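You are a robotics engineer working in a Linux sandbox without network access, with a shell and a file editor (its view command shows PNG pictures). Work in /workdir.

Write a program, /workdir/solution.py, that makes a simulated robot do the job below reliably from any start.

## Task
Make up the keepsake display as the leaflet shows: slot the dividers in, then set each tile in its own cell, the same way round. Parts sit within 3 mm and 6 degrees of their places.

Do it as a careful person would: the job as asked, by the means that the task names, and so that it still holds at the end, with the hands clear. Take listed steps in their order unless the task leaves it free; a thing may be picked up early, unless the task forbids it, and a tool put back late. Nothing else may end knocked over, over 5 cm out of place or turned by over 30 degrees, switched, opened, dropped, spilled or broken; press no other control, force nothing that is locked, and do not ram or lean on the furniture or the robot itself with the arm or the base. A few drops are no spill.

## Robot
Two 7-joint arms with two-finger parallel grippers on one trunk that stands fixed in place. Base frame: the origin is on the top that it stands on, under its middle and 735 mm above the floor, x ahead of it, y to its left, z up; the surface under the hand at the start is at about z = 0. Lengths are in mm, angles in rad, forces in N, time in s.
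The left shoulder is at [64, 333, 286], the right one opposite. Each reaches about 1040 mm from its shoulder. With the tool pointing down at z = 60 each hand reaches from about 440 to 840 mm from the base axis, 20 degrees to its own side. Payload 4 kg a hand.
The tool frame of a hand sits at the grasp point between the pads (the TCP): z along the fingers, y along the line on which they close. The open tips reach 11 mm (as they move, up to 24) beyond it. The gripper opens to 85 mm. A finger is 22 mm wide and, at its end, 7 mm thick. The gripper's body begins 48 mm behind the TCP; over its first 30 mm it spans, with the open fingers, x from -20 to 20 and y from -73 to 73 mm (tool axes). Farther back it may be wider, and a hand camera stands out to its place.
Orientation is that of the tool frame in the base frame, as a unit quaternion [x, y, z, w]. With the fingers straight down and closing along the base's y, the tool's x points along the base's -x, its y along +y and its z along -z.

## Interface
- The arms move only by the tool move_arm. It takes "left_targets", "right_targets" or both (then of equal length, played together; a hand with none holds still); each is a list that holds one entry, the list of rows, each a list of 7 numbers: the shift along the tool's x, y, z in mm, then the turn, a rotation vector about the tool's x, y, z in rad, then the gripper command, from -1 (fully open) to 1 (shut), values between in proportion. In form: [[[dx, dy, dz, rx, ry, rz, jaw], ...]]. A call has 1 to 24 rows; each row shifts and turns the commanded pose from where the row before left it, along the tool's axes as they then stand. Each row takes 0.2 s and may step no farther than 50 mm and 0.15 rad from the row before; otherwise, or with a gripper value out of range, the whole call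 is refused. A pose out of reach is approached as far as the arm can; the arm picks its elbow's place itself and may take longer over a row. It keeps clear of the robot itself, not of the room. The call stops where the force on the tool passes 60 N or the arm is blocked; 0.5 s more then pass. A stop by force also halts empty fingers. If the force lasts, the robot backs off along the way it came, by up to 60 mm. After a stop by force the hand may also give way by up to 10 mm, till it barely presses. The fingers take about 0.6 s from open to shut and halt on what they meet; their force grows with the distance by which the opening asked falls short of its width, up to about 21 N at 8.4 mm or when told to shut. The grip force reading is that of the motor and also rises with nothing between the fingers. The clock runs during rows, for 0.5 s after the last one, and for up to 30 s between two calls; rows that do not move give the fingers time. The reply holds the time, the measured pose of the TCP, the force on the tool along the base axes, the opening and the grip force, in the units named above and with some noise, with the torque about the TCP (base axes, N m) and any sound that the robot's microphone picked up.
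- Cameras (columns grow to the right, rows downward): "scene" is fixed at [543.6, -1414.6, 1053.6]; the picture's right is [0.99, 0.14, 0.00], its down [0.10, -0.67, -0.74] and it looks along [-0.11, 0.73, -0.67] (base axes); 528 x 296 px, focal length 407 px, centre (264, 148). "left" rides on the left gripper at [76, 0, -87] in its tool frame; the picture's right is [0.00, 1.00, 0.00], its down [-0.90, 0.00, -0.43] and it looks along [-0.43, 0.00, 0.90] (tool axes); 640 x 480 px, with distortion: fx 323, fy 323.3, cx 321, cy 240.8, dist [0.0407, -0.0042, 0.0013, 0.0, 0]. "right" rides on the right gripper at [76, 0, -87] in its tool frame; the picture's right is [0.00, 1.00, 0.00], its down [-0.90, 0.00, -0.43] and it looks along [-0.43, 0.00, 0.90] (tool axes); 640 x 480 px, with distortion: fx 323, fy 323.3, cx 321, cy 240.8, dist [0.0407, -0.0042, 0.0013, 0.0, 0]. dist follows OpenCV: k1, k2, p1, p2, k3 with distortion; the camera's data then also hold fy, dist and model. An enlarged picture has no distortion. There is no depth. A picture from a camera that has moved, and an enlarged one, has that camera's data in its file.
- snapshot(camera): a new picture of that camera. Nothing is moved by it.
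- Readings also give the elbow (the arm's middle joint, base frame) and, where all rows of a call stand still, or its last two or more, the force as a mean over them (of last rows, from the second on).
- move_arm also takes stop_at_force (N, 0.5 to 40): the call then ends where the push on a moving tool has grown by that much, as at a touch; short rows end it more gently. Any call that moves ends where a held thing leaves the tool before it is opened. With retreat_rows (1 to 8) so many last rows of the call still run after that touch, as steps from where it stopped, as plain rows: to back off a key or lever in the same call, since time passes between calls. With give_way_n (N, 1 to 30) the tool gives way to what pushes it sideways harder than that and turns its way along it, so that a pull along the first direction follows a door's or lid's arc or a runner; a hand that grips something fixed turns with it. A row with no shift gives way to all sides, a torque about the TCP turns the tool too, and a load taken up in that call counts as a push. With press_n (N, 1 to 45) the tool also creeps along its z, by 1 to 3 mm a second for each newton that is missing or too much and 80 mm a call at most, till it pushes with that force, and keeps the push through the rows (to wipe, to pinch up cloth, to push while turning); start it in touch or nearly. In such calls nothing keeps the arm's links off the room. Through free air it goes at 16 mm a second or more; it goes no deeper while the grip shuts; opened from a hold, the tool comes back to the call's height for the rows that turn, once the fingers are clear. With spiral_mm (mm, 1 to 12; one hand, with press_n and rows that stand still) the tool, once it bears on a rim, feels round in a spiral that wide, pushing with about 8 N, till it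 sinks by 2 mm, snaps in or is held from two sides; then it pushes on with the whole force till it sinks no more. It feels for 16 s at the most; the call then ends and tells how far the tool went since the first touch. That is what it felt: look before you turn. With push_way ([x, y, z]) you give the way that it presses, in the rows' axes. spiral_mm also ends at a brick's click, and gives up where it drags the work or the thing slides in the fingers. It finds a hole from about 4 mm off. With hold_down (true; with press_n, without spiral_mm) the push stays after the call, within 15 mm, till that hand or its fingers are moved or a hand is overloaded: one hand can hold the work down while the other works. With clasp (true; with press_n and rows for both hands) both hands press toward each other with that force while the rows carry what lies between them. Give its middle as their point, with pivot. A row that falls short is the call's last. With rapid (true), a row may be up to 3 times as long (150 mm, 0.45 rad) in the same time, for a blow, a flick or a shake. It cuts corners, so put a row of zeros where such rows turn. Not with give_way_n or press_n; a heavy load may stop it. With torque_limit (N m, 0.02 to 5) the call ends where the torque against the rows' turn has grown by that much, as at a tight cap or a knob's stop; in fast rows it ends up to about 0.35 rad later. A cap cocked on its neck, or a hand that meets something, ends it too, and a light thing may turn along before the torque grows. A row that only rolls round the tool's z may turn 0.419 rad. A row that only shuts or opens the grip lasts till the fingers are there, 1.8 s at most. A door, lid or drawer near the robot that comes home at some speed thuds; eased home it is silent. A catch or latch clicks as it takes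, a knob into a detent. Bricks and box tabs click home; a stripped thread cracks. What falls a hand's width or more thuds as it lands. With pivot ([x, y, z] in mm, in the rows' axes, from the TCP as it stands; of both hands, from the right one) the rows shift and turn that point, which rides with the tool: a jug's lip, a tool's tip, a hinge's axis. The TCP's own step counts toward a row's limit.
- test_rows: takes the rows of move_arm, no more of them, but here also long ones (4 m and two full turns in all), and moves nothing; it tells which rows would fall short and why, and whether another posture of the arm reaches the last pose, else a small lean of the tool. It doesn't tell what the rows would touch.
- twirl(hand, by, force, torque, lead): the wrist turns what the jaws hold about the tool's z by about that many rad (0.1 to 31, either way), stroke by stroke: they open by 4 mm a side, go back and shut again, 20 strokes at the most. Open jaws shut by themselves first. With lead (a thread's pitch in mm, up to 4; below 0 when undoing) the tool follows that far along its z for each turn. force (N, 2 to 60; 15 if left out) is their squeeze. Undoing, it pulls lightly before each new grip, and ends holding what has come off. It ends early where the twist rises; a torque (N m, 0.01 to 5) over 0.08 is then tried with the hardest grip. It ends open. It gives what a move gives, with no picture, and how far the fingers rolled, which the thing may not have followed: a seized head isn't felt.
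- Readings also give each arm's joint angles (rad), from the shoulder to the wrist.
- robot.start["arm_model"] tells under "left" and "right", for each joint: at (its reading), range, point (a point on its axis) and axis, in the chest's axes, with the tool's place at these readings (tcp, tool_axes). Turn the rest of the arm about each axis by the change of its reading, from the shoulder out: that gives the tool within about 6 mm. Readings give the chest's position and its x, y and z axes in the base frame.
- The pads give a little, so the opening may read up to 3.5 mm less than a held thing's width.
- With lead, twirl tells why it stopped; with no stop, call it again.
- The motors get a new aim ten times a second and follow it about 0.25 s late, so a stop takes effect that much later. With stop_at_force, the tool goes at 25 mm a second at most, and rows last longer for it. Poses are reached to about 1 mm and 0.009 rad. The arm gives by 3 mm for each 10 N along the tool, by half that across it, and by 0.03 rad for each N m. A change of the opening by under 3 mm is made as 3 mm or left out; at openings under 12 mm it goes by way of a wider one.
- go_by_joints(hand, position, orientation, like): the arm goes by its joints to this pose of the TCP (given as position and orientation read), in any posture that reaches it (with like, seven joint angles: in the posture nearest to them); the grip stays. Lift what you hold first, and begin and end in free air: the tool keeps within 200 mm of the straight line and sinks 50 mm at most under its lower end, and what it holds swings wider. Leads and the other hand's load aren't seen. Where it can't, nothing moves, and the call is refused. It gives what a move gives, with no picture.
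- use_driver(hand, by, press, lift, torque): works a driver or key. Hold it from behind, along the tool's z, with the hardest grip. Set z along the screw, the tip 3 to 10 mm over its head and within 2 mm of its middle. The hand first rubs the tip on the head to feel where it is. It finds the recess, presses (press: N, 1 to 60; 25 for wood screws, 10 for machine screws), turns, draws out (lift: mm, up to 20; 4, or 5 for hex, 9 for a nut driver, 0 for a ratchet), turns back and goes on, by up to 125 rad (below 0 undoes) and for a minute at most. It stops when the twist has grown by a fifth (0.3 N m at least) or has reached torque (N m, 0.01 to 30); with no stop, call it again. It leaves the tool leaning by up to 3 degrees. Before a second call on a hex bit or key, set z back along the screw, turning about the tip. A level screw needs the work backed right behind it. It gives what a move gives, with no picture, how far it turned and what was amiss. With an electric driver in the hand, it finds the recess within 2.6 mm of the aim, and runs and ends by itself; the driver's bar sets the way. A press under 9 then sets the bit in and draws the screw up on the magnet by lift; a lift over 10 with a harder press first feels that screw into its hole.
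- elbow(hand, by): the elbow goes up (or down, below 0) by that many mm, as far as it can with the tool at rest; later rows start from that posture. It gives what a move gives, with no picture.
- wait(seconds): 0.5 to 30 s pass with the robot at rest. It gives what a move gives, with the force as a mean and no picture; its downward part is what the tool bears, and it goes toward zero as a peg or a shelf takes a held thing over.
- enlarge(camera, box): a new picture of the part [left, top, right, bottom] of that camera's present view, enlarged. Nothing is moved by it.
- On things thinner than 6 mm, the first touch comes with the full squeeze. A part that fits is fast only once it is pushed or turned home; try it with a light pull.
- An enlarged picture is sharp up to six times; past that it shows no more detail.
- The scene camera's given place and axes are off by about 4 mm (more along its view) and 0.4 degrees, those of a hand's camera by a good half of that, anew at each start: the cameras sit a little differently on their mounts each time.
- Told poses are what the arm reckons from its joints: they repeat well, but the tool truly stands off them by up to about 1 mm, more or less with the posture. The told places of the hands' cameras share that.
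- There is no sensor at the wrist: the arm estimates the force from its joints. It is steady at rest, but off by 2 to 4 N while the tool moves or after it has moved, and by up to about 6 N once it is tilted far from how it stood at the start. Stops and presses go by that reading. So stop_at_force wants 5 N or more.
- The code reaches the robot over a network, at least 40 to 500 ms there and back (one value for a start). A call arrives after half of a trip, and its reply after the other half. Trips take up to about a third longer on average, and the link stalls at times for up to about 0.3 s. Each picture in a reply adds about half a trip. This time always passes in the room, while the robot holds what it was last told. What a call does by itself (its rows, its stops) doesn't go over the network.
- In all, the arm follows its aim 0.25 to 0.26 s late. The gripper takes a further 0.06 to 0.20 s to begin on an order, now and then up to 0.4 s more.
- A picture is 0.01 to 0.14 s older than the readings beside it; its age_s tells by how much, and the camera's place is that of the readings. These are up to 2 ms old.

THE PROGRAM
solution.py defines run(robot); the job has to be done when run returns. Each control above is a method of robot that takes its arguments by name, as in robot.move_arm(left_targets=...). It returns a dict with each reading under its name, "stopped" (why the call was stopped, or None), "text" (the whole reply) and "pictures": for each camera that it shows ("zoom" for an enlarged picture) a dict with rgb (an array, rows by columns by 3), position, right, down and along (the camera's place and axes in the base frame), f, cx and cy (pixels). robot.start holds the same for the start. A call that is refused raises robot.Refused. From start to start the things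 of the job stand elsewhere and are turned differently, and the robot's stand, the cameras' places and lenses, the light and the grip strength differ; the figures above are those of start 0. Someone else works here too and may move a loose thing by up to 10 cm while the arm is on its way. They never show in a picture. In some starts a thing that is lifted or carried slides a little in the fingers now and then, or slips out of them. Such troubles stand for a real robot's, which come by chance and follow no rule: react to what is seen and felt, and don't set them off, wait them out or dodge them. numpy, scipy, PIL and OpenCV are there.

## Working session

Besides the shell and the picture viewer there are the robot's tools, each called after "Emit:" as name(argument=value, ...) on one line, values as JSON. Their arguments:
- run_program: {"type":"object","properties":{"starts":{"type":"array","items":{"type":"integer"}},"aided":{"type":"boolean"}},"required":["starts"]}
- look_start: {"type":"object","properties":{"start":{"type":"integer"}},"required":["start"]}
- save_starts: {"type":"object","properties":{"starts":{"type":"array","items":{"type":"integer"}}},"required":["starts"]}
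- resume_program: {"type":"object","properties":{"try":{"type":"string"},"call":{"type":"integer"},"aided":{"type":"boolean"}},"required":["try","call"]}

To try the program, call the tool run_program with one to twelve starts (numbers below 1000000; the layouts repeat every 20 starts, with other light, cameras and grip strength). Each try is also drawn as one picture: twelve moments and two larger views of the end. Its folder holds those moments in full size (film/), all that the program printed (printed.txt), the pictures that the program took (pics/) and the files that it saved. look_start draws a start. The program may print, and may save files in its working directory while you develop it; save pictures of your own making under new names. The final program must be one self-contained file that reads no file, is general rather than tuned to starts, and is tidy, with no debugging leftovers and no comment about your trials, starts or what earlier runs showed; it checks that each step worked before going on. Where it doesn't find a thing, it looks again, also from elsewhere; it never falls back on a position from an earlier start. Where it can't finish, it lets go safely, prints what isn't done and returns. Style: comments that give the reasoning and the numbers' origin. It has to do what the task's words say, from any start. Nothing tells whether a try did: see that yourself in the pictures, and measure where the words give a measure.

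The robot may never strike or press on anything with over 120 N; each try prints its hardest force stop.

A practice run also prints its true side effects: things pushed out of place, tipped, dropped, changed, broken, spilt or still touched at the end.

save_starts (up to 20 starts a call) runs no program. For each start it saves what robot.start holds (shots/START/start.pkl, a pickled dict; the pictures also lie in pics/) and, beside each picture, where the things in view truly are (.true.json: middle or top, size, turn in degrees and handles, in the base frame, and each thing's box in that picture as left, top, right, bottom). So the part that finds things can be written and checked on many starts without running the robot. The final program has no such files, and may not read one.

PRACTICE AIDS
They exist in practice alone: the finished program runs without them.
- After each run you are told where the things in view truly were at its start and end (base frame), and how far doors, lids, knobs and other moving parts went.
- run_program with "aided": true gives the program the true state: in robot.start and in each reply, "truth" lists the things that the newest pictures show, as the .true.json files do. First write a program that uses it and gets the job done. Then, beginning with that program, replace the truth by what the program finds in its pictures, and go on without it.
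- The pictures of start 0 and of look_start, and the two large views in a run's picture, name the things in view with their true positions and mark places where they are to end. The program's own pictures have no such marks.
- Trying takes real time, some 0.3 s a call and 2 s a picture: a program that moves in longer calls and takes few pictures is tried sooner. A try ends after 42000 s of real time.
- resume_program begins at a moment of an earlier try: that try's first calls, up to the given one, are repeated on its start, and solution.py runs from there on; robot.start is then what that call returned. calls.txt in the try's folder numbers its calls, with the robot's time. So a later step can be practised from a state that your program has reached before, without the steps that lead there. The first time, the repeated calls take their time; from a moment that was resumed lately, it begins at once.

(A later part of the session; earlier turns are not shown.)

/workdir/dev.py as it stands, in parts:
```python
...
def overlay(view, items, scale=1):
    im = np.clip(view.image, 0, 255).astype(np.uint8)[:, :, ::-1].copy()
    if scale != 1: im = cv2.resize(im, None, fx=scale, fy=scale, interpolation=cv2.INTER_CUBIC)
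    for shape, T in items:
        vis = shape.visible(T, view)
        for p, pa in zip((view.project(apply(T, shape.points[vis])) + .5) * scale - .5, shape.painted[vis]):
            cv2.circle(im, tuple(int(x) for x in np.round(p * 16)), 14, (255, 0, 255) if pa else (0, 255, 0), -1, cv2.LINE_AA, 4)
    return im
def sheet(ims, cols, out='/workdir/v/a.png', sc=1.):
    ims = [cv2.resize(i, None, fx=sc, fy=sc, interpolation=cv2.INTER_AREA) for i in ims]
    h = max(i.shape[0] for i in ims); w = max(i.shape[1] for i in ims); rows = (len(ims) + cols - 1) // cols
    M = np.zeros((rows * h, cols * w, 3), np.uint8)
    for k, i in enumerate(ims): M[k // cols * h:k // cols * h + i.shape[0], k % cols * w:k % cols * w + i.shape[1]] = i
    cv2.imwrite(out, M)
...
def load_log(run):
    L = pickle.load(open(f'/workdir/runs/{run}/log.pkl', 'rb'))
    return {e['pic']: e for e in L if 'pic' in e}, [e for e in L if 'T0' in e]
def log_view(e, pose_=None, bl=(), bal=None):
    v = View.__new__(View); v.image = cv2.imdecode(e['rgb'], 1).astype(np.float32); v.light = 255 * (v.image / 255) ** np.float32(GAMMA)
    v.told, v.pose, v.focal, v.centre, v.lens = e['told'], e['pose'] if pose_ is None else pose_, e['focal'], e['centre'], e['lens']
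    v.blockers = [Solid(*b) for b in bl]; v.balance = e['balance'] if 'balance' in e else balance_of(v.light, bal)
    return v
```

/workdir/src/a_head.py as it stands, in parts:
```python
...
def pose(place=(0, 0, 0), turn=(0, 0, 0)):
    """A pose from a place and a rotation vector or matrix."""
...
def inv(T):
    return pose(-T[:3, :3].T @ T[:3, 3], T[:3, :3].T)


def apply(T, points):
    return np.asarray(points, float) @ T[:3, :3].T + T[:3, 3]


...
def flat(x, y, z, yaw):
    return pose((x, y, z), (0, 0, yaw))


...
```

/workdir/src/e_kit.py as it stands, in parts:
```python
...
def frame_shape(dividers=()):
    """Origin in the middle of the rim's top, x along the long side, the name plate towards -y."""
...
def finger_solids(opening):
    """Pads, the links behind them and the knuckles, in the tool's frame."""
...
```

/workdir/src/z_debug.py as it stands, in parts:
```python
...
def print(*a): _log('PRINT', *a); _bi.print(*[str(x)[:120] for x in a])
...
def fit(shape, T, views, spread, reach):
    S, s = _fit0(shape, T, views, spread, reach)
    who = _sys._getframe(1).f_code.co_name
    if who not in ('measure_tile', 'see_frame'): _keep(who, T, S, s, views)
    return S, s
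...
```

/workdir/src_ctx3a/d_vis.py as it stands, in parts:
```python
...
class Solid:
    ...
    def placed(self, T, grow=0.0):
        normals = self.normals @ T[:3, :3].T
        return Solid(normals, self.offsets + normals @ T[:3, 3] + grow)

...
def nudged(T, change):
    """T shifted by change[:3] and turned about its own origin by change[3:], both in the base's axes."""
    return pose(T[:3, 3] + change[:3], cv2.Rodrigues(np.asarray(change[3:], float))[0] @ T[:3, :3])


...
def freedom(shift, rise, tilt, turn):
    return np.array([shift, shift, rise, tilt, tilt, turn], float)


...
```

Emit:
run_program(starts=[100,104,105,107,108,109,111,112,113,114,115,116])

```text
start 100: the program ran to its end; ended at 575 s after 420 calls; force stops 0; side effects: none; picture: runs/014_start100/film.png
truly, at the start (base frame, mm): long divider middle [110.0, -187.0, 21.0], turned -45.0 degrees; long divider middle [159.0, -138.0, 21.0], turned -45.0 degrees; short divider middle [209.0, -88.0, 21.0], turned -45.0 degrees; short divider middle [258.0, -39.0, 21.0], turned -45.0 degrees; cotton reel tile middle [361.0, -486.0, 28.0], turned 106.0 degrees; wooden house tile middle [663.0, -426.0, 26.0], turned 29.0 degrees; thimble tile middle [694.0, -494.0, 27.0], turned -40.0 degrees; wooden star tile middle [573.0, -361.0, 26.0], turned -45.0 degrees; holiday photo tile middle [436.0, -597.0, 24.0], turned -16.0 degrees; wooden heart tile middle [563.0, -700.0, 26.0], turned -135.0 degrees; paper rose tile middle [694.0, -616.0, 21.0], turned 55.0 degrees; toy block tile middle [802.0, -493.0, 24.0], turned -48.0 degrees; party cork tile middle [513.0, -488.0, 29.0], turned -6.0 degrees; keepsake display leaflet middle [575.0, -111.0, 133.0], turned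 -45.0 degrees; keepsake frame middle [385.0, -301.0, 24.0], turned -45.0 degrees; project board middle [385.0, -301.0, 10.0], turned -45.0 degrees
truly, at the end (base frame, mm): long divider middle [364.0, -322.0, 26.0], turned -45.0 degrees; long divider middle [407.0, -279.0, 26.0], turned -45.0 degrees; short divider middle [358.0, -273.0, 26.0], turned 45.0 degrees; short divider middle [413.0, -328.0, 26.0], turned -135.0 degrees; cotton reel tile middle [377.0, -214.0, 33.0], turned 135.0 degrees; wooden house tile middle [425.0, -262.0, 31.0], turned -45.0 degrees; thimble tile middle [472.0, -309.0, 32.0], turned -45.0 degrees; wooden star tile middle [339.0, -253.0, 31.0], turned -45.0 degrees; holiday photo tile middle [385.0, -301.0, 31.0], turned -44.0 degrees; wooden heart tile middle [434.0, -348.0, 31.0], turned -45.0 degrees; paper rose tile middle [300.0, -292.0, 31.0], turned -46.0 degrees; toy block tile middle [347.0, -339.0, 31.0], turned 135.0 degrees; party cork tile middle [394.0, -386.0, 34.0], turned -45.0 degrees
The display is made up.

start 104: the program ran to its end; ended at 639 s after 419 calls; force stops 0; side effects: none; picture: runs/014_start104/film.png
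truly, at the start (base frame, mm): long divider middle [110.0, -187.0, 21.0], turned -45.0 degrees; long divider middle [159.0, -138.0, 21.0], turned -45.0 degrees; short divider middle [209.0, -88.0, 21.0], turned -45.0 degrees; short divider middle [258.0, -39.0, 21.0], turned -45.0 degrees; cotton reel tile middle [425.0, -593.0, 25.0], turned 165.0 degrees; wooden house tile middle [657.0, -443.0, 26.0], turned -150.0 degrees; thimble tile middle [648.0, -564.0, 27.0], turned -45.0 degrees; wooden star tile middle [489.0, -405.0, 26.0], turned 43.0 degrees; holiday photo tile middle [434.0, -482.0, 26.0], turned -60.0 degrees; wooden heart tile middle [550.0, -720.0, 23.0], turned -7.0 degrees; paper rose tile middle [754.0, -501.0, 26.0], turned -167.0 degrees; toy block tile middle [566.0, -485.0, 26.0], turned -74.0 degrees; party cork tile middle [547.0, -275.0, 29.0], turned 148.0 degrees; keepsake display leaflet middle [572.0, -95.0, 133.0], turned -45.0 degrees; keepsake frame middle [385.0, -301.0, 24.0], turned -45.0 degrees; project board middle [385.0, -301.0, 10.0], turned -45.0 degrees
truly, at the end (base frame, mm): long divider middle [407.0, -279.0, 26.0], turned -45.0 degrees; long divider middle [364.0, -321.0, 26.0], turned -45.0 degrees; short divider middle [413.0, -328.0, 26.0], turned -135.0 degrees; short divider middle [358.0, -272.0, 26.0], turned 45.0 degrees; cotton reel tile middle [376.0, -214.0, 33.0], turned -45.0 degrees; wooden house tile middle [424.0, -261.0, 31.0], turned -45.0 degrees; thimble tile middle [471.0, -309.0, 32.0], turned -45.0 degrees; wooden star tile middle [339.0, -253.0, 31.0], turned -45.0 degrees; holiday photo tile middle [385.0, -300.0, 31.0], turned -45.0 degrees; wooden heart tile middle [433.0, -348.0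, 31.0], turned -45.0 degrees; paper rose tile middle [299.0, -291.0, 31.0], turned -44.0 degrees; toy block tile middle [346.0, -339.0, 31.0], turned -45.0 degrees; party cork tile middle [394.0, -387.0, 34.0], turned -45.0 degrees
The display is made up.

start 105: the program ran to its end; ended at 642 s after 453 calls; force stops 0; side effects: none; picture: runs/014_start105/film.png
truly, at the start (base frame, mm): long divider middle [110.0, -187.0, 21.0], turned -45.0 degrees; long divider middle [159.0, -138.0, 21.0], turned -45.0 degrees; short divider middle [209.0, -88.0, 21.0], turned -45.0 degrees; short divider middle [258.0, -39.0, 21.0], turned -45.0 degrees; cotton reel tile middle [459.0, -599.0, 28.0], turned -135.0 degrees; wooden house tile middle [634.0, -607.0, 26.0], turned 54.0 degrees; thimble tile middle [691.0, -364.0, 24.0], turned 151.0 degrees; wooden star tile middle [573.0, -361.0, 26.0], turned -45.0 degrees; holiday photo tile middle [213.0, -465.0, 17.0], turned -122.0 degrees; wooden heart tile middle [439.0, -707.0, 17.0], turned -8.0 degrees; paper rose tile middle [801.0, -500.0, 22.0], turned 122.0 degrees; toy block tile middle [622.0, -496.0, 26.0], turned -126.0 degrees; party cork tile middle [509.0, -424.0, 29.0], turned -45.0 degrees; keepsake display leaflet middle [575.0, -111.0, 133.0], turned -45.0 degrees; keepsake frame middle [385.0, -301.0, 24.0], turned -45.0 degrees; project board middle [385.0, -301.0, 10.0], turned -45.0 degrees
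truly, at the end (base frame, mm): long divider middle [407.0, -279.0, 26.0], turned -45.0 degrees; long divider middle [364.0, -322.0, 26.0], turned -45.0 degrees; short divider middle [413.0, -328.0, 26.0], turned -135.0 degrees; short divider middle [358.0, -272.0, 26.0], turned 45.0 degrees; cotton reel tile middle [377.0, -214.0, 33.0], turned -45.0 degrees; wooden house tile middle [425.0, -262.0, 31.0], turned -45.0 degrees; thimble tile middle [472.0, -309.0, 32.0], turned -45.0 degrees; wooden star tile middle [339.0, -252.0, 31.0], turned -46.0 degrees; holiday photo tile middle [385.0, -300.0, 31.0], turned -45.0 degrees; wooden heart tile middle [433.0, -349.0, 31.0], turned -45.0 degrees; paper rose tile middle [299.0, -291.0, 31.0], turned -45.0 degrees; toy block tile middle [346.0, -339.0, 31.0], turned -45.0 degrees; party cork tile middle [394.0, -387.0, 34.0], turned 135.0 degrees
Trying again: the short divider has slipped out.
Trying again: the right hand did not arrive (stopped in row 7 (right hand): the held thing left the tool; the commanded 
The display is made up.

start 107: the program ran to its end; ended at 586 s after 425 calls; force stops 0; side effects: none; picture: runs/014_start107/film.png
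truly, at the start (base frame, mm): long divider middle [110.0, -187.0, 21.0], turned -45.0 degrees; long divider middle [159.0, -138.0, 21.0], turned -45.0 degrees; short divider middle [209.0, -88.0, 21.0], turned -45.0 degrees; short divider middle [258.0, -39.0, 21.0], turned -45.0 degrees; cotton reel tile middle [556.0, -630.0, 28.0], turned 46.0 degrees; wooden house tile middle [658.0, -408.0, 26.0], turned 122.0 degrees; thimble tile middle [717.0, -577.0, 25.0], turned -19.0 degrees; wooden star tile middle [540.0, -392.0, 26.0], turned 161.0 degrees; holiday photo tile middle [431.0, -590.0, 24.0], turned -149.0 degrees; wooden heart tile middle [333.0, -497.0, 23.0], turned -128.0 degrees; paper rose tile middle [735.0, -465.0, 26.0], turned -119.0 degrees; toy block tile middle [593.0, -524.0, 26.0], turned 133.0 degrees; party cork tile middle [473.0, -431.0, 29.0], turned 140.0 degrees; keepsake frame middle [385.0, -301.0, 24.0], turned -45.0 degrees; project board middle [385.0, -301.0, 10.0], turned -45.0 degrees; keepsake display leaflet middle [605.0, -137.0, 133.0], turned -45.0 degrees
truly, at the end (base frame, mm): long divider middle [365.0, -321.0, 26.0], turned -45.0 degrees; long divider middle [407.0, -279.0, 26.0], turned -45.0 degrees; short divider middle [413.0, -328.0, 26.0], turned -135.0 degrees; short divider middle [358.0, -272.0, 26.0], turned 45.0 degrees; cotton reel tile middle [377.0, -214.0, 33.0], turned 135.0 degrees; wooden house tile middle [424.0, -262.0, 31.0], turned -45.0 degrees; thimble tile middle [473.0, -309.0, 32.0], turned -45.0 degrees; wooden star tile middle [338.0, -253.0, 31.0], turned -45.0 degrees; holiday photo tile middle [386.0, -300.0, 31.0], turned -45.0 degrees; wooden heart tile middle [434.0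, -348.0, 31.0], turned -45.0 degrees; paper rose tile middle [299.0, -291.0, 31.0], turned -45.0 degrees; toy block tile middle [347.0, -339.0, 31.0], turned 135.0 degrees; party cork tile middle [395.0, -387.0, 34.0], turned 135.0 degrees
The display is made up.

start 108: the program ran to its end; ended at 589 s after 413 calls; force stops 0; side effects: none; picture: runs/014_start108/film.png
truly, at the start (base frame, mm): long divider middle [110.0, -187.0, 21.0], turned -45.0 degrees; long divider middle [159.0, -138.0, 21.0], turned -45.0 degrees; short divider middle [209.0, -88.0, 21.0], turned -45.0 degrees; short divider middle [258.0, -39.0, 21.0], turned -45.0 degrees; cotton reel tile middle [491.0, -522.0, 28.0], turned 70.0 degrees; wooden house tile middle [747.0, -542.0, 25.0], turned -25.0 degrees; thimble tile middle [706.0, -418.0, 27.0], turned -40.0 degrees; wooden star tile middle [573.0, -361.0, 26.0], turned -45.0 degrees; holiday photo tile middle [494.0, -646.0, 25.0], turned 161.0 degrees; wooden heart tile middle [596.0, -702.0, 24.0], turned -166.0 degrees; paper rose tile middle [785.0, -458.0, 23.0], turned -103.0 degrees; toy block tile middle [610.0, -472.0, 26.0], turned -144.0 degrees; party cork tile middle [509.0, -424.0, 29.0], turned -45.0 degrees; keepsake display leaflet middle [575.0, -111.0, 133.0], turned -45.0 degrees; keepsake frame middle [385.0, -301.0, 24.0], turned -45.0 degrees; project board middle [385.0, -301.0, 10.0], turned -45.0 degrees
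truly, at the end (base frame, mm): long divider middle [365.0, -321.0, 26.0], turned -45.0 degrees; long divider middle [407.0, -279.0, 26.0], turned -45.0 degrees; short divider middle [358.0, -273.0, 26.0], turned 45.0 degrees; short divider middle [413.0, -328.0, 26.0], turned 45.0 degrees; cotton reel tile middle [377.0, -213.0, 33.0], turned 136.0 degrees; wooden house tile middle [425.0, -261.0, 31.0], turned -46.0 degrees; thimble tile middle [472.0, -308.0, 32.0], turned -45.0 degrees; wooden star tile middle [339.0, -252.0, 31.0], turned -45.0 degrees; holiday photo tile middle [386.0, -300.0, 31.0], turned -45.0 degrees; wooden heart tile middle [434.0, -348.0, 31.0], turned -45.0 degrees; paper rose tile middle [299.0, -292.0, 31.0], turned -46.0 degrees; toy block tile middle [347.0, -340.0, 31.0], turned 135.0 degrees; party cork tile middle [395.0, -386.0, 34.0], turned 135.0 degrees
The display is made up.

start 109: the program ran to its end; ended at 566 s after 425 calls; force stops 0; side effects: none; picture: runs/014_start109/film.png
truly, at the start (base frame, mm): long divider middle [110.0, -187.0, 21.0], turned -45.0 degrees; long divider middle [159.0, -138.0, 21.0], turned -45.0 degrees; short divider middle [209.0, -88.0, 21.0], turned -45.0 degrees; short divider middle [258.0, -39.0, 21.0], turned -45.0 degrees; cotton reel tile middle [355.0, -527.0, 24.0], turned 49.0 degrees; wooden house tile middle [643.0, -431.0, 26.0], turned -45.0 degrees; thimble tile middle [665.0, -600.0, 27.0], turned -60.0 degrees; wooden star tile middle [550.0, -341.0, 26.0], turned -55.0 degrees; holiday photo tile middle [593.0, -677.0, 26.0], turned 71.0 degrees; wooden heart tile middle [320.0, -427.0, 26.0], turned 67.0 degrees; paper rose tile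 middle [762.0, -457.0, 26.0], turned 115.0 degrees; toy block tile middle [580.0, -495.0, 26.0], turned -45.0 degrees; party cork tile middle [511.0, -446.0, 29.0], turned -35.0 degrees; keepsake display leaflet middle [575.0, -111.0, 133.0], turned -45.0 degrees; keepsake frame middle [385.0, -301.0, 24.0], turned -45.0 degrees; project board middle [385.0, -301.0, 10.0], turned -45.0 degrees
truly, at the end (base frame, mm): long divider middle [406.0, -280.0, 26.0], turned -45.0 degrees; long divider middle [364.0, -322.0, 26.0], turned -45.0 degrees; short divider middle [357.0, -273.0, 26.0], turned 45.0 degrees; short divider middle [412.0, -328.0, 26.0], turned 45.0 degrees; cotton reel tile middle [376.0, -214.0, 33.0], turned 135.0 degrees; wooden house tile middle [424.0, -262.0, 31.0], turned -45.0 degrees; thimble tile middle [470.0, -309.0, 32.0], turned 135.0 degrees; wooden star tile middle [337.0, -254.0, 31.0], turned -45.0 degrees; holiday photo tile middle [385.0, -301.0, 31.0], turned -45.0 degrees; wooden heart tile middle [433.0, -348.0, 31.0], turned -44.0 degrees; paper rose tile middle [298.0, -293.0, 31.0], turned -45.0 degrees; toy block tile middle [346.0, -339.0, 31.0], turned 135.0 degrees; party cork tile middle [393.0, -387.0, 34.0], turned -45.0 degrees
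The display is made up.

start 111: the program ran to its end; ended at 768 s after 456 calls; force stops 0; side effects: none; picture: runs/014_start111/film.png
truly, at the start (base frame, mm): long divider middle [110.0, -187.0, 21.0], turned -45.0 degrees; long divider middle [159.0, -138.0, 21.0], turned -45.0 degrees; short divider middle [209.0, -88.0, 21.0], turned -45.0 degrees; short divider middle [258.0, -39.0, 21.0], turned -45.0 degrees; cotton reel tile middle [468.0, -648.0, 24.0], turned -66.0 degrees; wooden house tile middle [686.0, -416.0, 26.0], turned -50.0 degrees; thimble tile middle [760.0, -458.0, 27.0], turned 126.0 degrees; wooden star tile middle [573.0, -361.0, 26.0], turned -45.0 degrees; holiday photo tile middle [451.0, -475.0, 26.0], turned 29.0 degrees; wooden heart tile middle [231.0, -504.0, 17.0], turned -93.0 degrees; paper rose tile middle [733.0, -535.0, 26.0], turned 130.0 degrees; toy block tile middle [689.0, -612.0, 23.0], turned -109.0 degrees; party cork tile middle [509.0, -424.0, 29.0], turned -45.0 degrees; keepsake display leaflet middle [575.0, -111.0, 133.0], turned -45.0 degrees; keepsake frame middle [385.0, -301.0, 24.0], turned -45.0 degrees; project board middle [385.0, -301.0, 10.0], turned -45.0 degrees
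truly, at the end (base frame, mm): long divider middle [364.0, -321.0, 26.0], turned -45.0 degrees; long divider middle [407.0, -279.0, 26.0], turned -45.0 degrees; short divider middle [413.0, -328.0, 26.0], turned -135.0 degrees; short divider middle [358.0, -273.0, 26.0], turned 45.0 degrees; cotton reel tile middle [377.0, -214.0, 33.0], turned -45.0 degrees; wooden house tile middle [425.0, -261.0, 31.0], turned -45.0 degrees; thimble tile middle [471.0, -309.0, 32.0], turned -45.0 degrees; wooden star tile middle [338.0, -253.0, 31.0], turned -45.0 degrees; holiday photo tile middle [385.0, -300.0, 31.0], turned -45.0 degrees; wooden heart tile middle [432.0, -347.0, 31.0], turned -45.0 degrees; paper rose tile middle [300.0, -291.0, 31.0], turned -45.0 degrees; toy block tile middle [347.0, -339.0, 31.0], turned 135.0 degrees; party cork tile middle [394.0, -387.0, 34.0], turned 135.0 degrees
The display is made up.

start 112: the program ran to its end; ended at 562 s after 418 calls; force stops 0; side effects: none; picture: runs/014_start112/film.png
truly, at the start (base frame, mm): long divider middle [110.0, -187.0, 21.0], turned -45.0 degrees; long divider middle [159.0, -138.0, 21.0], turned -45.0 degrees; short divider middle [209.0, -88.0, 21.0], turned -45.0 degrees; short divider middle [258.0, -39.0, 21.0], turned -45.0 degrees; cotton reel tile middle [353.0, -701.0, 19.0], turned -177.0 degrees; wooden house tile middle [746.0, -438.0, 26.0], turned 151.0 degrees; thimble tile middle [666.0, -542.0, 27.0], turned -138.0 degrees; wooden star tile middle [573.0, -361.0, 26.0], turned -45.0 degrees; holiday photo tile middle [316.0, -464.0, 25.0], turned -36.0 degrees; wooden heart tile middle [511.0, -588.0, 26.0], turned -175.0 degrees; paper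 rose tile middle [651.0, -407.0, 26.0], turned 97.0 degrees; toy block tile middle [598.0, -486.0, 26.0], turned 65.0 degrees; party cork tile middle [532.0, -420.0, 29.0], turned -28.0 degrees; keepsake display leaflet middle [575.0, -111.0, 133.0], turned -45.0 degrees; keepsake frame middle [385.0, -301.0, 24.0], turned -45.0 degrees; project board middle [385.0, -301.0, 10.0], turned -45.0 degrees
truly, at the end (base frame, mm): long divider middle [364.0, -321.0, 26.0], turned -45.0 degrees; long divider middle [406.0, -279.0, 26.0], turned -45.0 degrees; short divider middle [413.0, -327.0, 26.0], turned -135.0 degrees; short divider middle [358.0, -272.0, 26.0], turned 45.0 degrees; cotton reel tile middle [377.0, -213.0, 33.0], turned -45.0 degrees; wooden house tile middle [424.0, -261.0, 31.0], turned -45.0 degrees; thimble tile middle [471.0, -308.0, 32.0], turned -45.0 degrees; wooden star tile middle [337.0, -252.0, 31.0], turned -45.0 degrees; holiday photo tile middle [385.0, -299.0, 31.0], turned -45.0 degrees; wooden heart tile middle [434.0, -347.0, 31.0], turned -45.0 degrees; paper rose tile middle [300.0, -291.0, 31.0], turned -45.0 degrees; toy block tile middle [347.0, -338.0, 31.0], turned 135.0 degrees; party cork tile middle [394.0, -386.0, 34.0], turned -45.0 degrees
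The display is made up.

start 113: the program ran to its end; ended at 579 s after 420 calls; force stops 0; side effects: none; picture: runs/014_start113/film.png
truly, at the start (base frame, mm): long divider middle [110.0, -187.0, 21.0], turned -45.0 degrees; long divider middle [159.0, -138.0, 21.0], turned -45.0 degrees; short divider middle [209.0, -88.0, 21.0], turned -45.0 degrees; short divider middle [258.0, -39.0, 21.0], turned -45.0 degrees; cotton reel tile middle [357.0, -569.0, 19.0], turned 163.0 degrees; wooden house tile middle [586.0, -491.0, 26.0], turned 21.0 degrees; thimble tile middle [634.0, -601.0, 27.0], turned 158.0 degrees; wooden star tile middle [460.0, -467.0, 26.0], turned 136.0 degrees; holiday photo tile middle [484.0, -566.0, 26.0], turned -45.0 degrees; wooden heart tile middle [561.0, -663.0, 26.0], turned -31.0 degrees; paper rose tile middle [684.0, -508.0, 26.0], turned 92.0 degrees; toy block tile middle [701.0, -371.0, 24.0], turned 93.0 degrees; party cork tile middle [542.0, -356.0, 29.0], turned 55.0 degrees; keepsake display leaflet middle [575.0, -111.0, 133.0], turned -45.0 degrees; keepsake frame middle [385.0, -301.0, 24.0], turned -45.0 degrees; project board middle [385.0, -301.0, 10.0], turned -45.0 degrees
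truly, at the end (base frame, mm): long divider middle [406.0, -280.0, 26.0], turned -45.0 degrees; long divider middle [364.0, -322.0, 26.0], turned -45.0 degrees; short divider middle [358.0, -274.0, 26.0], turned 45.0 degrees; short divider middle [413.0, -328.0, 26.0], turned -135.0 degrees; cotton reel tile middle [376.0, -215.0, 33.0], turned 135.0 degrees; wooden house tile middle [424.0, -262.0, 31.0], turned -45.0 degrees; thimble tile middle [471.0, -309.0, 32.0], turned 135.0 degrees; wooden star tile middle [338.0, -253.0, 31.0], turned -45.0 degrees; holiday photo tile middle [385.0, -301.0, 31.0], turned -45.0 degrees; wooden heart tile middle [432.0, -349.0, 31.0], turned -45.0 degrees; paper rose tile middle [299.0, -292.0, 31.0], turned -45.0 degrees; toy block tile middle [346.0, -340.0, 31.0], turned 135.0 degrees; party cork tile middle [393.0, -387.0, 34.0], turned 136.0 degrees
The display is made up.

start 114: the program ran to its end; ended at 73 s after 41 calls; force stops 0; side effects: none; picture: runs/014_start114/film.png
truly, at the start (base frame, mm): long divider middle [110.0, -187.0, 21.0], turned -45.0 degrees; long divider middle [159.0, -138.0, 21.0], turned -45.0 degrees; short divider middle [209.0, -88.0, 21.0], turned -45.0 degrees; short divider middle [258.0, -39.0, 21.0], turned -45.0 degrees; cotton reel tile middle [378.0, -622.0, 19.0], turned -131.0 degrees; wooden house tile middle [682.0, -404.0, 26.0], turned 57.0 degrees; thimble tile middle [685.0, -618.0, 24.0], turned -29.0 degrees; wooden star tile middle [527.0, -409.0, 26.0], turned 63.0 degrees; holiday photo tile middle [290.0, -437.0, 26.0], turned -7.0 degrees; wooden heart tile middle [515.0, -680.0, 23.0], turned -112.0 degrees; paper rose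 tile middle [599.0, -583.0, 26.0], turned -149.0 degrees; toy block tile middle [810.0, -481.0, 23.0], turned -168.0 degrees; party cork tile middle [486.0, -500.0, 29.0], turned -85.0 degrees; keepsake display leaflet middle [575.0, -111.0, 133.0], turned -45.0 degrees; keepsake frame middle [385.0, -301.0, 24.0], turned -45.0 degrees; project board middle [385.0, -301.0, 10.0], turned -45.0 degrees
truly, at the end (base frame, mm): long divider middle [110.0, -187.0, 21.0], turned -45.0 degrees; long divider middle [159.0, -138.0, 21.0], turned -45.0 degrees; short divider middle [209.0, -88.0, 21.0], turned -45.0 degrees; short divider middle [258.0, -39.0, 21.0], turned -45.0 degrees; cotton reel tile middle [378.0, -622.0, 19.0], turned -131.0 degrees; wooden house tile middle [682.0, -404.0, 26.0], turned 57.0 degrees; thimble tile middle [685.0, -618.0, 24.0], turned -29.0 degrees; wooden star tile middle [527.0, -409.0, 26.0], turned 63.0 degrees; holiday photo tile middle [290.0, -437.0, 26.0], turned -7.0 degrees; wooden heart tile middle [515.0, -680.0, 23.0], turned -112.0 degrees; paper rose tile middle [599.0, -583.0, 26.0], turned -149.0 degrees; toy block tile middle [810.0, -481.0, 23.0], turned -168.0 degrees; party cork tile middle [486.0, -500.0, 29.0], turned -85.0 degrees
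Giving up: the frame could not be measured.
Not done: long divider, long divider, short divider, short divider, cotton reel, house, thimble, star, photo, heart, ros

start 115: the program ran to its end; ended at 600 s after 408 calls; force stops 0; side effects: none; picture: runs/014_start115/film.png
truly, at the start (base frame, mm): long divider middle [110.0, -187.0, 21.0], turned -45.0 degrees; long divider middle [159.0, -138.0, 21.0], turned -45.0 degrees; short divider middle [209.0, -88.0, 21.0], turned -45.0 degrees; short divider middle [258.0, -39.0, 21.0], turned -45.0 degrees; cotton reel tile middle [431.0, -586.0, 26.0], turned 61.0 degrees; wooden house tile middle [701.0, -392.0, 26.0], turned -78.0 degrees; thimble tile middle [610.0, -590.0, 27.0], turned 137.0 degrees; wooden star tile middle [595.0, -345.0, 26.0], turned -18.0 degrees; holiday photo tile middle [539.0, -540.0, 26.0], turned 89.0 degrees; wooden heart tile middle [225.0, -450.0, 17.0], turned -8.0 degrees; paper rose tile middle [791.0, -515.0, 22.0], turned -22.0 degrees; toy block tile middle [613.0, -462.0, 26.0], turned 83.0 degrees; party cork tile middle [507.0, -402.0, 29.0], turned 105.0 degrees; keepsake display leaflet middle [575.0, -111.0, 133.0], turned -45.0 degrees; keepsake frame middle [385.0, -301.0, 24.0], turned -45.0 degrees; project board middle [385.0, -301.0, 10.0], turned -45.0 degrees
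truly, at the end (base frame, mm): long divider middle [406.0, -280.0, 26.0], turned -45.0 degrees; long divider middle [364.0, -322.0, 26.0], turned -45.0 degrees; short divider middle [358.0, -273.0, 26.0], turned 45.0 degrees; short divider middle [413.0, -329.0, 26.0], turned -135.0 degrees; cotton reel tile middle [377.0, -214.0, 33.0], turned 135.0 degrees; wooden house tile middle [424.0, -262.0, 31.0], turned -45.0 degrees; thimble tile middle [472.0, -309.0, 32.0], turned 135.0 degrees; wooden star tile middle [338.0, -254.0, 31.0], turned -45.0 degrees; holiday photo tile middle [386.0, -302.0, 31.0], turned -45.0 degrees; wooden heart tile middle [433.0, -349.0, 31.0], turned -45.0 degrees; paper rose tile middle [300.0, -292.0, 31.0], turned -45.0 degrees; toy block tile middle [347.0, -340.0, 31.0], turned 135.0 degrees; party cork tile middle [393.0, -388.0, 34.0], turned 135.0 degrees
The display is made up.

start 116: the program ran to its end; ended at 831 s after 503 calls; force stops 0; side effects: none; picture: runs/014_start116/film.png
truly, at the start (base frame, mm): long divider middle [110.0, -187.0, 21.0], turned -45.0 degrees; long divider middle [159.0, -138.0, 21.0], turned -45.0 degrees; short divider middle [209.0, -88.0, 21.0], turned -45.0 degrees; short divider middle [258.0, -39.0, 21.0], turned -45.0 degrees; cotton reel tile middle [465.0, -561.0, 28.0], turned -23.0 degrees; wooden house tile middle [687.0, -406.0, 26.0], turned 57.0 degrees; thimble tile middle [694.0, -619.0, 23.0], turned 143.0 degrees; wooden star tile middle [609.0, -374.0, 26.0], turned 70.0 degrees; holiday photo tile middle [298.0, -464.0, 23.0], turned -142.0 degrees; wooden heart tile middle [535.0, -701.0, 23.0], turned 118.0 degrees; paper rose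 tile middle [754.0, -537.0, 24.0], turned 59.0 degrees; toy block tile middle [569.0, -483.0, 26.0], turned 67.0 degrees; party cork tile middle [509.0, -407.0, 29.0], turned -134.0 degrees; keepsake display leaflet middle [578.0, -110.0, 133.0], turned -45.0 degrees; keepsake frame middle [385.0, -301.0, 24.0], turned -45.0 degrees; project board middle [385.0, -301.0, 10.0], turned -45.0 degrees
truly, at the end (base frame, mm): long divider middle [407.0, -279.0, 26.0], turned -45.0 degrees; long divider middle [364.0, -321.0, 26.0], turned -45.0 degrees; short divider middle [358.0, -272.0, 26.0], turned 45.0 degrees; short divider middle [413.0, -328.0, 26.0], turned -135.0 degrees; cotton reel tile middle [377.0, -214.0, 33.0], turned 135.0 degrees; wooden house tile middle [425.0, -261.0, 31.0], turned -45.0 degrees; thimble tile middle [472.0, -309.0, 32.0], turned 135.0 degrees; wooden star tile middle [339.0, -253.0, 31.0], turned -45.0 degrees; holiday photo tile middle [387.0, -300.0, 31.0], turned -45.0 degrees; wooden heart tile middle [434.0, -348.0, 31.0], turned -45.0 degrees; paper rose tile middle [300.0, -291.0, 31.0], turned -45.0 degrees; toy block tile middle [348.0, -339.0, 31.0], turned 135.0 degrees; party cork tile middle [394.0, -386.0, 34.0], turned -45.0 degrees
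Trying again: the rose does not go in.
The display is made up.
```

```bash
cd /workdir; cut -c1-200 runs/014_start114/log.txt | head -70; echo; grep -h calib runs/01[234]*/log.txt | grep -v fit | awk '{print $NF}' | tr '\n' ' '
```

```text
    mv l 3 [371.9 -56.9 360. ] e [0.  0.7 0. ] 2.8 F [ 0.6  1.4 -1. ] op 85.2 0.0   
    mv r 3 [ 415.2 -627.1  360.5] e [0.1 0.3 0.5] 2.8 F [-0.8 -3.4  1.5] op 85.2 0.1   
    mv l 1 [371.7 -56.9 360. ] e [-0.2  0.7  0. ] 0.0 F [ 0.8  1.9 -0.1] op 85.2 0.0   
    swing l True [274.59 149.92 340.  ] [ 0.01 -0.02  0.4 ] tilt 0 
    mv r 1 [ 415.4 -627.2  359.8] e [ 0.3  0.2 -0.2] 0.0 F [-0.8 -3.4  1.5] op 85.2 0.0   
    swing r True [ 317.22 -636.52  320.  ] [-0.22  0.22 -0.2 ] tilt 0 
    find mat 0.60 [ 388. -296.] 132 | 0.57 [ 424. -308.] 132 | 0.56 [ 376. -260.] 132 |
    mv r 11 [ 364.  -255.6  325.3] e [-0.49  0.9   0.21] 8.2 F [ 0.4 -3.4  0.7] op 85.2 0.1   
    find brown pine black 0.75 [ 388. -302.] -42 | 0.58 [ 409. -331.] -69 | 0.57 [ 469. -363.] 54 |
    find white grey 0.63 [ 513. -183.] -44 | 0.34 [ 543. -204.] -40 | 0.33 [ 489. -156.] -48 |
    mv r 1 [ 364.3 -255.9  325.2] e [-0.19  0.6   0.11] 3.7 F [ 0.4 -3.6  0.6] op 85.2 0.1   
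    swing r True [ 317.22 -636.52  320.  ] [ 0.38 -0.28  0.1 ] tilt 0 
    mv l 13 [ 376.8 -284.3  150. ] e [-0.93 -0.33 -0.2 ] 1.8 F [-0.3  0.  -0.2] op 85.2 0.0   
    mv l 8 [ 385.7 -305.2  135.3] e [-0.3  -0.19  1.  ] 4.6 F [ 0.7  0.6 -0.3] op 85.2 0.0   
    mv l 16 [ 391.5 -302.2  135.3] e [ 0.03 -0.75  1.  ] 6.1 F [ 0.4 -0.4 -0.6] op 85.2 0.1   
   fit calibrate [4] [-4.32  1.09 -1.08] [-0.04 -0.03 -2.9 ] 0.90
  calib [ 385.6  -300.66   38.01] [ -0.04  -0.07 -44.84] [ 0.86 -1.7  -2.15] [ 0.    0.06 -0.05] 0.85
    mv l 2 [ 391.7 -301.2  200.6] e [0.23 0.25 0.6 ] 4.7 F [0.7 1.  1.1] op 85.2 0.0   
    swing l True [274.59 149.92 340.  ] [-0.29  0.38  0.1 ] tilt 0 
    mv r 10 [ 375.2 -283.6  150.8] e [ 0.05  0.35 -0.31] 6.6 F [ 1.7 -1.1  0.5] op 85.2 0.1   
    mv r 8 [ 394.7 -282.8  150.8] e [-0.15  0.45 -0.31] 4.5 F [ 0.8 -3.1  0.2] op 85.2 0.1   
    mv r 15 [ 365.8 -301.6  150.8] e [-0.1  -0.24 -0.31] 4.5 F [ 0.  -2.2 -0.4] op 85.2 0.1   
   fit calibrate [7] [-2.08  6.95 -3.11] [ 0.05  0.02 -0.19] 0.59
  calib [ 389.96 -293.93   38.01] [  0.04  -0.04 -45.09] [-0.14 -0.52 -2.39] [0.04 0.22 0.12] 0.49
    mv r 8 [ 374.7 -284.1  181.5] e [-0.45 -0.15  0.39] 4.0 F [-0.6 -2.3  1. ] op 85.2 0.0   
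    mv r 8 [ 394.9 -282.8  181.6] e [0.05 0.45 0.49] 4.8 F [-0.2 -2.   0.2] op 85.2 0.0   
    mv r 15 [ 366.3 -301.4  181.5] e [ 0.4  -0.04  0.39] 10.0 F [ 2.4 -0.5  0.7] op 85.2 0.0   
   fit calibrate [10] [-1.    2.76 -3.14] [ 0.03  0.   -0.14] 0.34
  calib [ 384.89 -296.96   37.99] [  0.01  -0.03 -45.07] [ 1.91  1.96 -2.39] [0.01 0.2  0.1 ] 0.42
    mv r 8 [ 374.8 -283.7  135.9] e [-0.35  0.25 -0.21] 2.8 F [ 1.2 -2.2  0.4] op 85.2 0.1   
    mv r 8 [ 395.4 -282.8  136.7] e [0.55 0.45 0.59] 4.8 F [ 0.2 -3.8  0.9] op 85.2 0.0   
    mv r 15 [ 365.8 -301.   136.8] e [-0.1   0.36  0.69] 4.0 F [-0.8 -1.5  0.9] op 85.2 0.2   
   fit calibrate [13] [-2.2   7.12 -2.36] [ 0.01 -0.05 -0.19] 0.59
  calib [ 389.82 -293.81   38.  ] [ -0.01  -0.07 -45.08] [-0.08 -0.75 -1.98] [-0.02  0.23  0.1 ] 0.46
PRINT Giving up: the frame could not be measured.
    mv r 2 [ 365.4 -300.3  200.7] e [-0.5   1.06  0.7 ] 4.0 F [ 0.5 -1.9  0.7] op 85.2 0.0   
    swing r True [ 317.22 -636.52  320.  ] [-0.42  0.02  0.3 ] tilt 0 
PRINT Not done: long divider, long divider, short divider, short divider, cotton reel, house, thimble, star, photo, heart, rose, toy block, cork.
real 71

0.86 0.90 0.90 0.89 0.90 0.89 0.89 0.90 0.90 0.90 0.89 0.90 0.89 0.48 0.89 0.89 0.90 0.89 0.90 0.90 0.90 0.91 0.89 0.89 0.89 0.90 0.90 0.90 0.89 0.90 0.89 0.85 0.49 0.42 0.46 0.89 0.90 0.90 0.90 
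```

```bash
cd /workdir && cat > s19.py <<'EOF'
from dev import *
import os
sh=frame_shape(); rng=np.random.default_rng(1)
for run in sorted(os.listdir('runs')):
    if run[:3] not in ('013','014'): continue
    pics,fits=load_log(run); out=[]
    for f in fits:
        if f['who']=='calibrate':
            v=log_view(pics[f['n'][0]],f['poses'][0],f['bl'][0]); t0=time.time(); o=[]
            for T0 in (f['T0'], nudged(f['T0'],rng.uniform(-1,1,6)*(6,6,0,0,0,.04))):
                T,s=max((fit(sh,T0@pose((x,y,0)),[v],freedom(3,2,.001,.03),8) for x in (-6,0,6) for y in (-6,0,6)),key=lambda f:f[1])
                o.append('%.2f %s'%(s,(T[:2,3]-(385,-301)).round()))
            out.append('%.2f > %s'%(f['s'],' '.join(o)))
    print(run[4:],' | '.join(out),'%.1fs'%(time.time()-t0))
EOF
python3 s19.py
```

```text
start1 0.90 > 0.90 [-1.  1.] 0.90 [-1.  1.] | 0.90 > 0.90 [1. 4.] 0.90 [1. 4.] 0.6s
start10 0.89 > 0.89 [1. 0.] 0.89 [1. 0.] | 0.90 > 0.90 [-0.  1.] 0.90 [-0.  1.] 0.6s
start3 0.89 > 0.89 [-2.  2.] 0.89 [-2.  2.] | 0.88 > 0.89 [-2.  1.] 0.89 [-2.  1.] 0.6s
start6 0.88 > 0.88 [1. 2.] 0.88 [1. 2.] | 0.90 > 0.90 [-1.  3.] 0.90 [-1.  3.] 0.6s
start100 0.89 > 0.89 [-1.  4.] 0.89 [-1.  4.] | 0.45 > 0.89 [ 1. -0.] 0.89 [ 1. -0.] | 0.90 > 0.90 [ 1. -1.] 0.90 [ 1. -1.] 0.6s
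start104 0.88 > 0.89 [2. 1.] 0.89 [2. 1.] | 0.89 > 0.89 [0. 0.] 0.89 [0. 0.] 0.6s
start105 0.87 > 0.87 [-0. -1.] 0.87 [-0. -1.] | 0.90 > 0.90 [-2.  3.] 0.90 [-2.  3.] 0.5s
start107 0.89 > 0.90 [2. 1.] 0.90 [2. 1.] | 0.89 > 0.89 [1. 2.] 0.89 [1. 2.] 0.5s
start108 0.90 > 0.90 [-1.  2.] 0.90 [-1.  2.] | 0.90 > 0.90 [1. 1.] 0.90 [1. 1.] 0.6s
start109 0.88 > 0.88 [-2.  2.] 0.88 [-2.  2.] | 0.88 > 0.88 [-1. -2.] 0.88 [-1. -2.] 0.6s
start111 0.89 > 0.89 [2. 3.] 0.88 [2. 3.] | 0.89 > 0.89 [1. 1.] 0.89 [1. 1.] 0.6s
start112 0.90 > 0.89 [2. 1.] 0.89 [2. 2.] | 0.90 > 0.90 [0. 1.] 0.90 [0. 1.] 0.6s
start113 0.90 > 0.90 [-2.  3.] 0.90 [-2.  3.] | 0.88 > 0.89 [1. 1.] 0.89 [1. 1.] 0.5s
start114 0.90 > 0.91 [0. 3.] 0.90 [0. 3.] | 0.59 > 0.89 [ 6. -3.] 0.60 [4. 7.] | 0.34 > 0.90 [ 6. -3.] 0.89 [ 6. -3.] | 0.59 > 0.64 [5. 1.] 0.62 [5. 3.] 0.5s
start115 0.88 > 0.87 [ 3. -3.] 0.87 [ 3. -3.] | 0.90 > 0.90 [-1.  1.] 0.90 [-1.  1.] 0.6s
start116 0.90 > 0.90 [ 0. -0.] 0.90 [ 0. -0.] | 0.90 > 0.90 [3. 1.] 0.90 [3. 1.] 0.6s
```

```bash
cd /workdir && grep -n -B7 -A22 "PRINT Trying" runs/014_start105/log.txt | grep -v "  find\|  frame" | cut -c1-170
```

```text
154-    mv r 17 [204.3 -84.6  87.3] e [-0.23 -0.16  0.35] 4.6 F [-0.3 -0.8  0.5] op 85.1 0.1   
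155-   fit take [45] [0.13 1.53 0.51] [-0.01 -0.01 -0.01] 0.87
156-    mv r 2 [204.3 -84.6  87.4] e [-0.23 -0.16  0.45] 5.6 F [-0.5 -0.8  0.3] op 19.5 0.0   
157-    mv r 3 [206.2 -84.4  69.3] e [-0.15 -0.25 -0.08] 6.5 F [-0.4  0.3  2.1] op 19.5 0.1   
158-    mv r 8 [207.6 -85.7  47.8] e [-0.02 -0.15  0.34] 4.7 F [-0.2  0.2  2.3] op 19.5 0.0 {'stop_at_force': 8}  
159-    mv r 2 [207.6 -85.6  47.7] e [-0.02 -0.05  0.24] 4.7 F [-0.2  0.   2.3] op 4.0 33.1   
160-    mv r 3 [208.7 -85.7  64. ] e [ 1.08 -0.15  0.54] 3.9 F [-0.1 -1.   1.4] op 0.0 29.7  stopped in row 3 (right hand): the held thing left the tool; the commanded po
161:PRINT Trying again: the short divider has slipped out.
162-    mv r 2 [208.4 -85.9 113.8] e [-0.3 -0.2 -0.2] 0.0 F [-0.9 -0.1  0.5] op 0.0 29.7   
163-    mv r 2 [208.4 -85.9 113.5] e [-0.3 -0.2 -0.5] 0.0 F [0.3 1.2 1. ] op 85.1 0.1   
164-    mv r 2 [208.8 -85.8 160.5] e [ 0.1 -0.1  0.5] 3.3 F [-1.1 -0.9  1.5] op 85.1 0.1   
165-    swing r True [208.7 -85.7 160. ] [ 0.  -0.3  0.2] tilt 5 
166-    mv r 4 [ 227.3 -136.7  324.3] e [-0.11 -0.36  0.13] 8.2 F [-0.6 -1.8 -0.3] op 85.1 0.1   
177-    mv r 5 [ 218.4 -109.9  120.7] e [-0.13  0.01 -0.45] 5.3 F [-0.9  1.5  2.3] op 85.1 0.0   
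178-   fit measure [47] [-1.1   3.28  0.06] [ 0.04  0.07 -0.07] 0.86
179-    mv r 3 [205.1 -86.2  87. ] e [-0.51 -0.2  -0.26] 2.7 F [-0.9  0.1  0.3] op 85.1 0.1   
180-   fit take [48] [-0.5   0.13  0.32] [ 0.   -0.   -0.05] 0.87
181-    mv r 2 [205.4 -86.6  87. ] e [-0.21 -0.6  -0.26] 2.9 F [-0.2  0.9 -0.2] op 19.5 0.0   
182-    mv r 3 [206.6 -86.9  64.3] e [-0.21  0.16 -0.56] 5.3 F [-0.5 -0.3  0.7] op 19.5 0.0   
183-    mv r 8 [208.4 -88.7  42.7] e [ 0.25 -0.34 -0.24] 5.3 F [-1.3  0.3  1.9] op 19.5 0.0 {'stop_at_force': 8}  
--
428-    way grey 0.040
429-    mv r 2 [ 786.2 -512.6   86.8] e [ 0.35 -0.25  0.14] 5.4 F [ 0.  -0.7  0.6] op 40.3 0.0   
430-    mv r 3 [ 793.6 -509.1   64.4] e [ 0.24  0.09 -0.15] 5.5 F [-0.7 -1.8  1. ] op 40.3 0.1   
431-    mv r 8 [ 799.2 -503.2   44. ] e [0.13 0.77 0.04] 4.2 F [-1.  -0.1  0.5] op 40.3 0.0 {'stop_at_force': 8}  
432-    mv r 4 [ 798.6 -504.3   43.9] e [-0.47 -0.33 -0.06] 4.2 F [-1.6  0.7  0.8] op 23.7 9.9   
433-    mv r 3 [ 799.  -504.4   60.3] e [-0.07 -0.43  0.34] 5.5 F [-1.5 -1.5 -0.7] op 23.7 10.6   
434-    mv r 24 [ 724.3 -439.6  116.1] e [ 338.48 -143.58    0.86] 2329.2 F [-0.3  0.6  0.7] op 20.8 0.0  stopped in row 7 (right hand): the held thing left the tool; the
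435:PRINT Trying again: the right hand did not arrive (stopped in row 7 (right hand): the held thing left the tool; the commanded pose is now the measured one).
436-    mv r 2 [ 724.2 -440.   166.7] e [-0.1 -0.4  0.6] 6.0 F [0.2 0.2 0.2] op 20.8 0.1   
437-    mv r 2 [ 724.4 -440.   166.6] e [ 0.1 -0.4  0.5] 6.0 F [0.6 0.6 0.5] op 85.1 0.0   
438-    mv r 5 [ 663.  -384.1  333.6] e [0.48 0.65 0.87] 4.3 F [ 0.5  1.  -0.6] op 85.1 0.0   
442-    mv r 1 [ 663.  -384.4  333.2] e [0.48 0.35 0.47] 5.2 F [ 0.4  1.3 -1. ] op 85.1 0.1   
443-    swing r True [ 662.52 -384.75  332.73] [ 0.08 -0.45  0.27] tilt 18 
444-    mv r 6 [ 750.4 -439.6  104.6] e [-0.4   0.1   0.45] 2.0 F [ 0.7 -0.8  0.1] op 85.1 0.1   
445-   fit measure_tile [120] [ 0.03 -0.19  2.99] [ -0.57   0.51 176.91] 0.88
446-    at [ 751.39 -460.08   18.99] [ -0.27   0.56 132.33]
447-    way grey 0.023
448-    mv r 7 [ 743.5 -466.6   93.5] e [-0.12 -0.11  0.04] 0.9 F [-0.5  0.6  0.7] op 85.1 0.0   
449-   fit take [121] [ 0.49 -1.03 -0.02] [-0.79 -0.23  0.07] 0.81
450-    way grey 0.027
451-    mv r 2 [ 743.6 -466.6   93.6] e [-0.02 -0.11  0.14] 2.4 F [-0.4  0.   1.5] op 39.7 0.1   
452-    mv r 3 [ 748.9 -463.3   72. ] e [0.4  0.34 0.75] 2.5 F [-0.6  0.4  1.7] op 40.0 0.2   
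453-    mv r 8 [ 750.7 -461.6   49.7] e [ 0.23 -0.28  0.24] 3.0 F [-0.4 -0.4  2.2] op 39.7 0.0 {'stop_at_force': 8}  
454-    mv r 4 [ 750.7 -461.7   49.6] e [ 0.23 -0.38  0.14] 3.0 F [-0.3 -0.4  2.6] op 23.7 13.5   
455-    mv r 3 [ 750.2 -461.7   66.3] e [-0.27 -0.38  0.84] 3.0 F [-1.1 -0.9  0.2] op 23.7 13.1   
456-    mv r 24 [ 300.4 -290.8  109.3] e [-0.54 -0.83  0.52] 5.1 F [0.5 0.8 0.4] op 23.7 13.4   
457-    mv r 1 [ 300.4 -290.2   94.3] e [-0.54 -0.23  0.17] 4.8 F [-1.5  0.4  1. ] op 23.7 13.7   
```

```bash
cd /workdir && cat > s20.py <<'EOF'
from dev import *
sh=frame_shape(); pics,fits=load_log('014_start114'); ims=[]
F=flat(385.6,-300.7,38,-np.pi/4)
for n in range(7,16):
    e=pics[n]; v=log_view(e,e['told']); v.blockers=[x.placed(e['tool'],1.2) for x in finger_solids(85)]
    r=sorted((fit(sh,F@pose((x,y,z)),[v],freedom(3,3,.001,.02),6) for x in (-8,-4,0,4,8) for y in (-8,-4,0,4,8) for z in (-5,0,5)),key=lambda f:-f[1])
    T,s=r[0]; print(n,'%.2f'%s,(inv(F)@T)[:3,3],apply(inv(v.pose),T[:3,3])-apply(inv(v.pose),F[:3,3]),sum(x[1]>s-.05 for x in r))
    if n in (7,13): ims.append(overlay(v,[(sh,T)]))
sheet(ims,2)
EOF
python3 s20.py; grep -h "  calib" runs/01[234]*/log.txt | sed 's/.*\] \[\(.*\)\] \[\(.*\)\] \(.*\)/\1 | \2 \3/' | sort -k3 -n | awk 'NR<5||NR>35'
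```

```text
7 0.88 [5.875 1.471 7.633] [-2.891 -1.532 -9.178] 9
8 0.91 [ 4.044 -4.293  7.861] [-2.773 -1.332 -9.334] 11
9 0.89 [1.779 5.786 8.165] [-2.853 -1.328 -9.664] 6
10 0.89 [5.946 1.718 7.656] [-3.21  -1.477 -9.189] 8
11 0.91 [ 4.098 -4.526  7.59 ] [-2.8   -1.612 -9.19 ] 11
12 0.88 [1.865 5.838 7.837] [-2.738 -1.56  -9.436] 8
13 0.90 [6.    1.587 7.629] [-3.07  -1.567 -9.211] 6
14 0.90 [ 3.952 -4.534  7.403] [-2.654 -1.658 -9.01 ] 11
15 0.90 [1.908 5.866 7.588] [-2.776 -1.708 -9.22 ] 6
 1.4  -2.01 -7.21 | -0.1  -0.08 -0.05 0.90
-1.04  0.91 -4.1  | -0.04  0.07  0.04 0.90
 1.57 -0.29 -3.81 | -0.02 -0.09 -0.06 0.48
 0.72 -1.9  -3.63 | -0.01  0.09  0.04 0.89
 2.09 -1.55  3.94 |  0.12 -0.03 -0.03 0.90
1.47 2.96 4.   | 0.08 0.09 0.03 0.90
-0.14 -1.06  4.24 | -0.03  0.02  0.01 0.90
 0.98 -1.92  6.66 | -0.02 -0.19 -0.1  0.89
```

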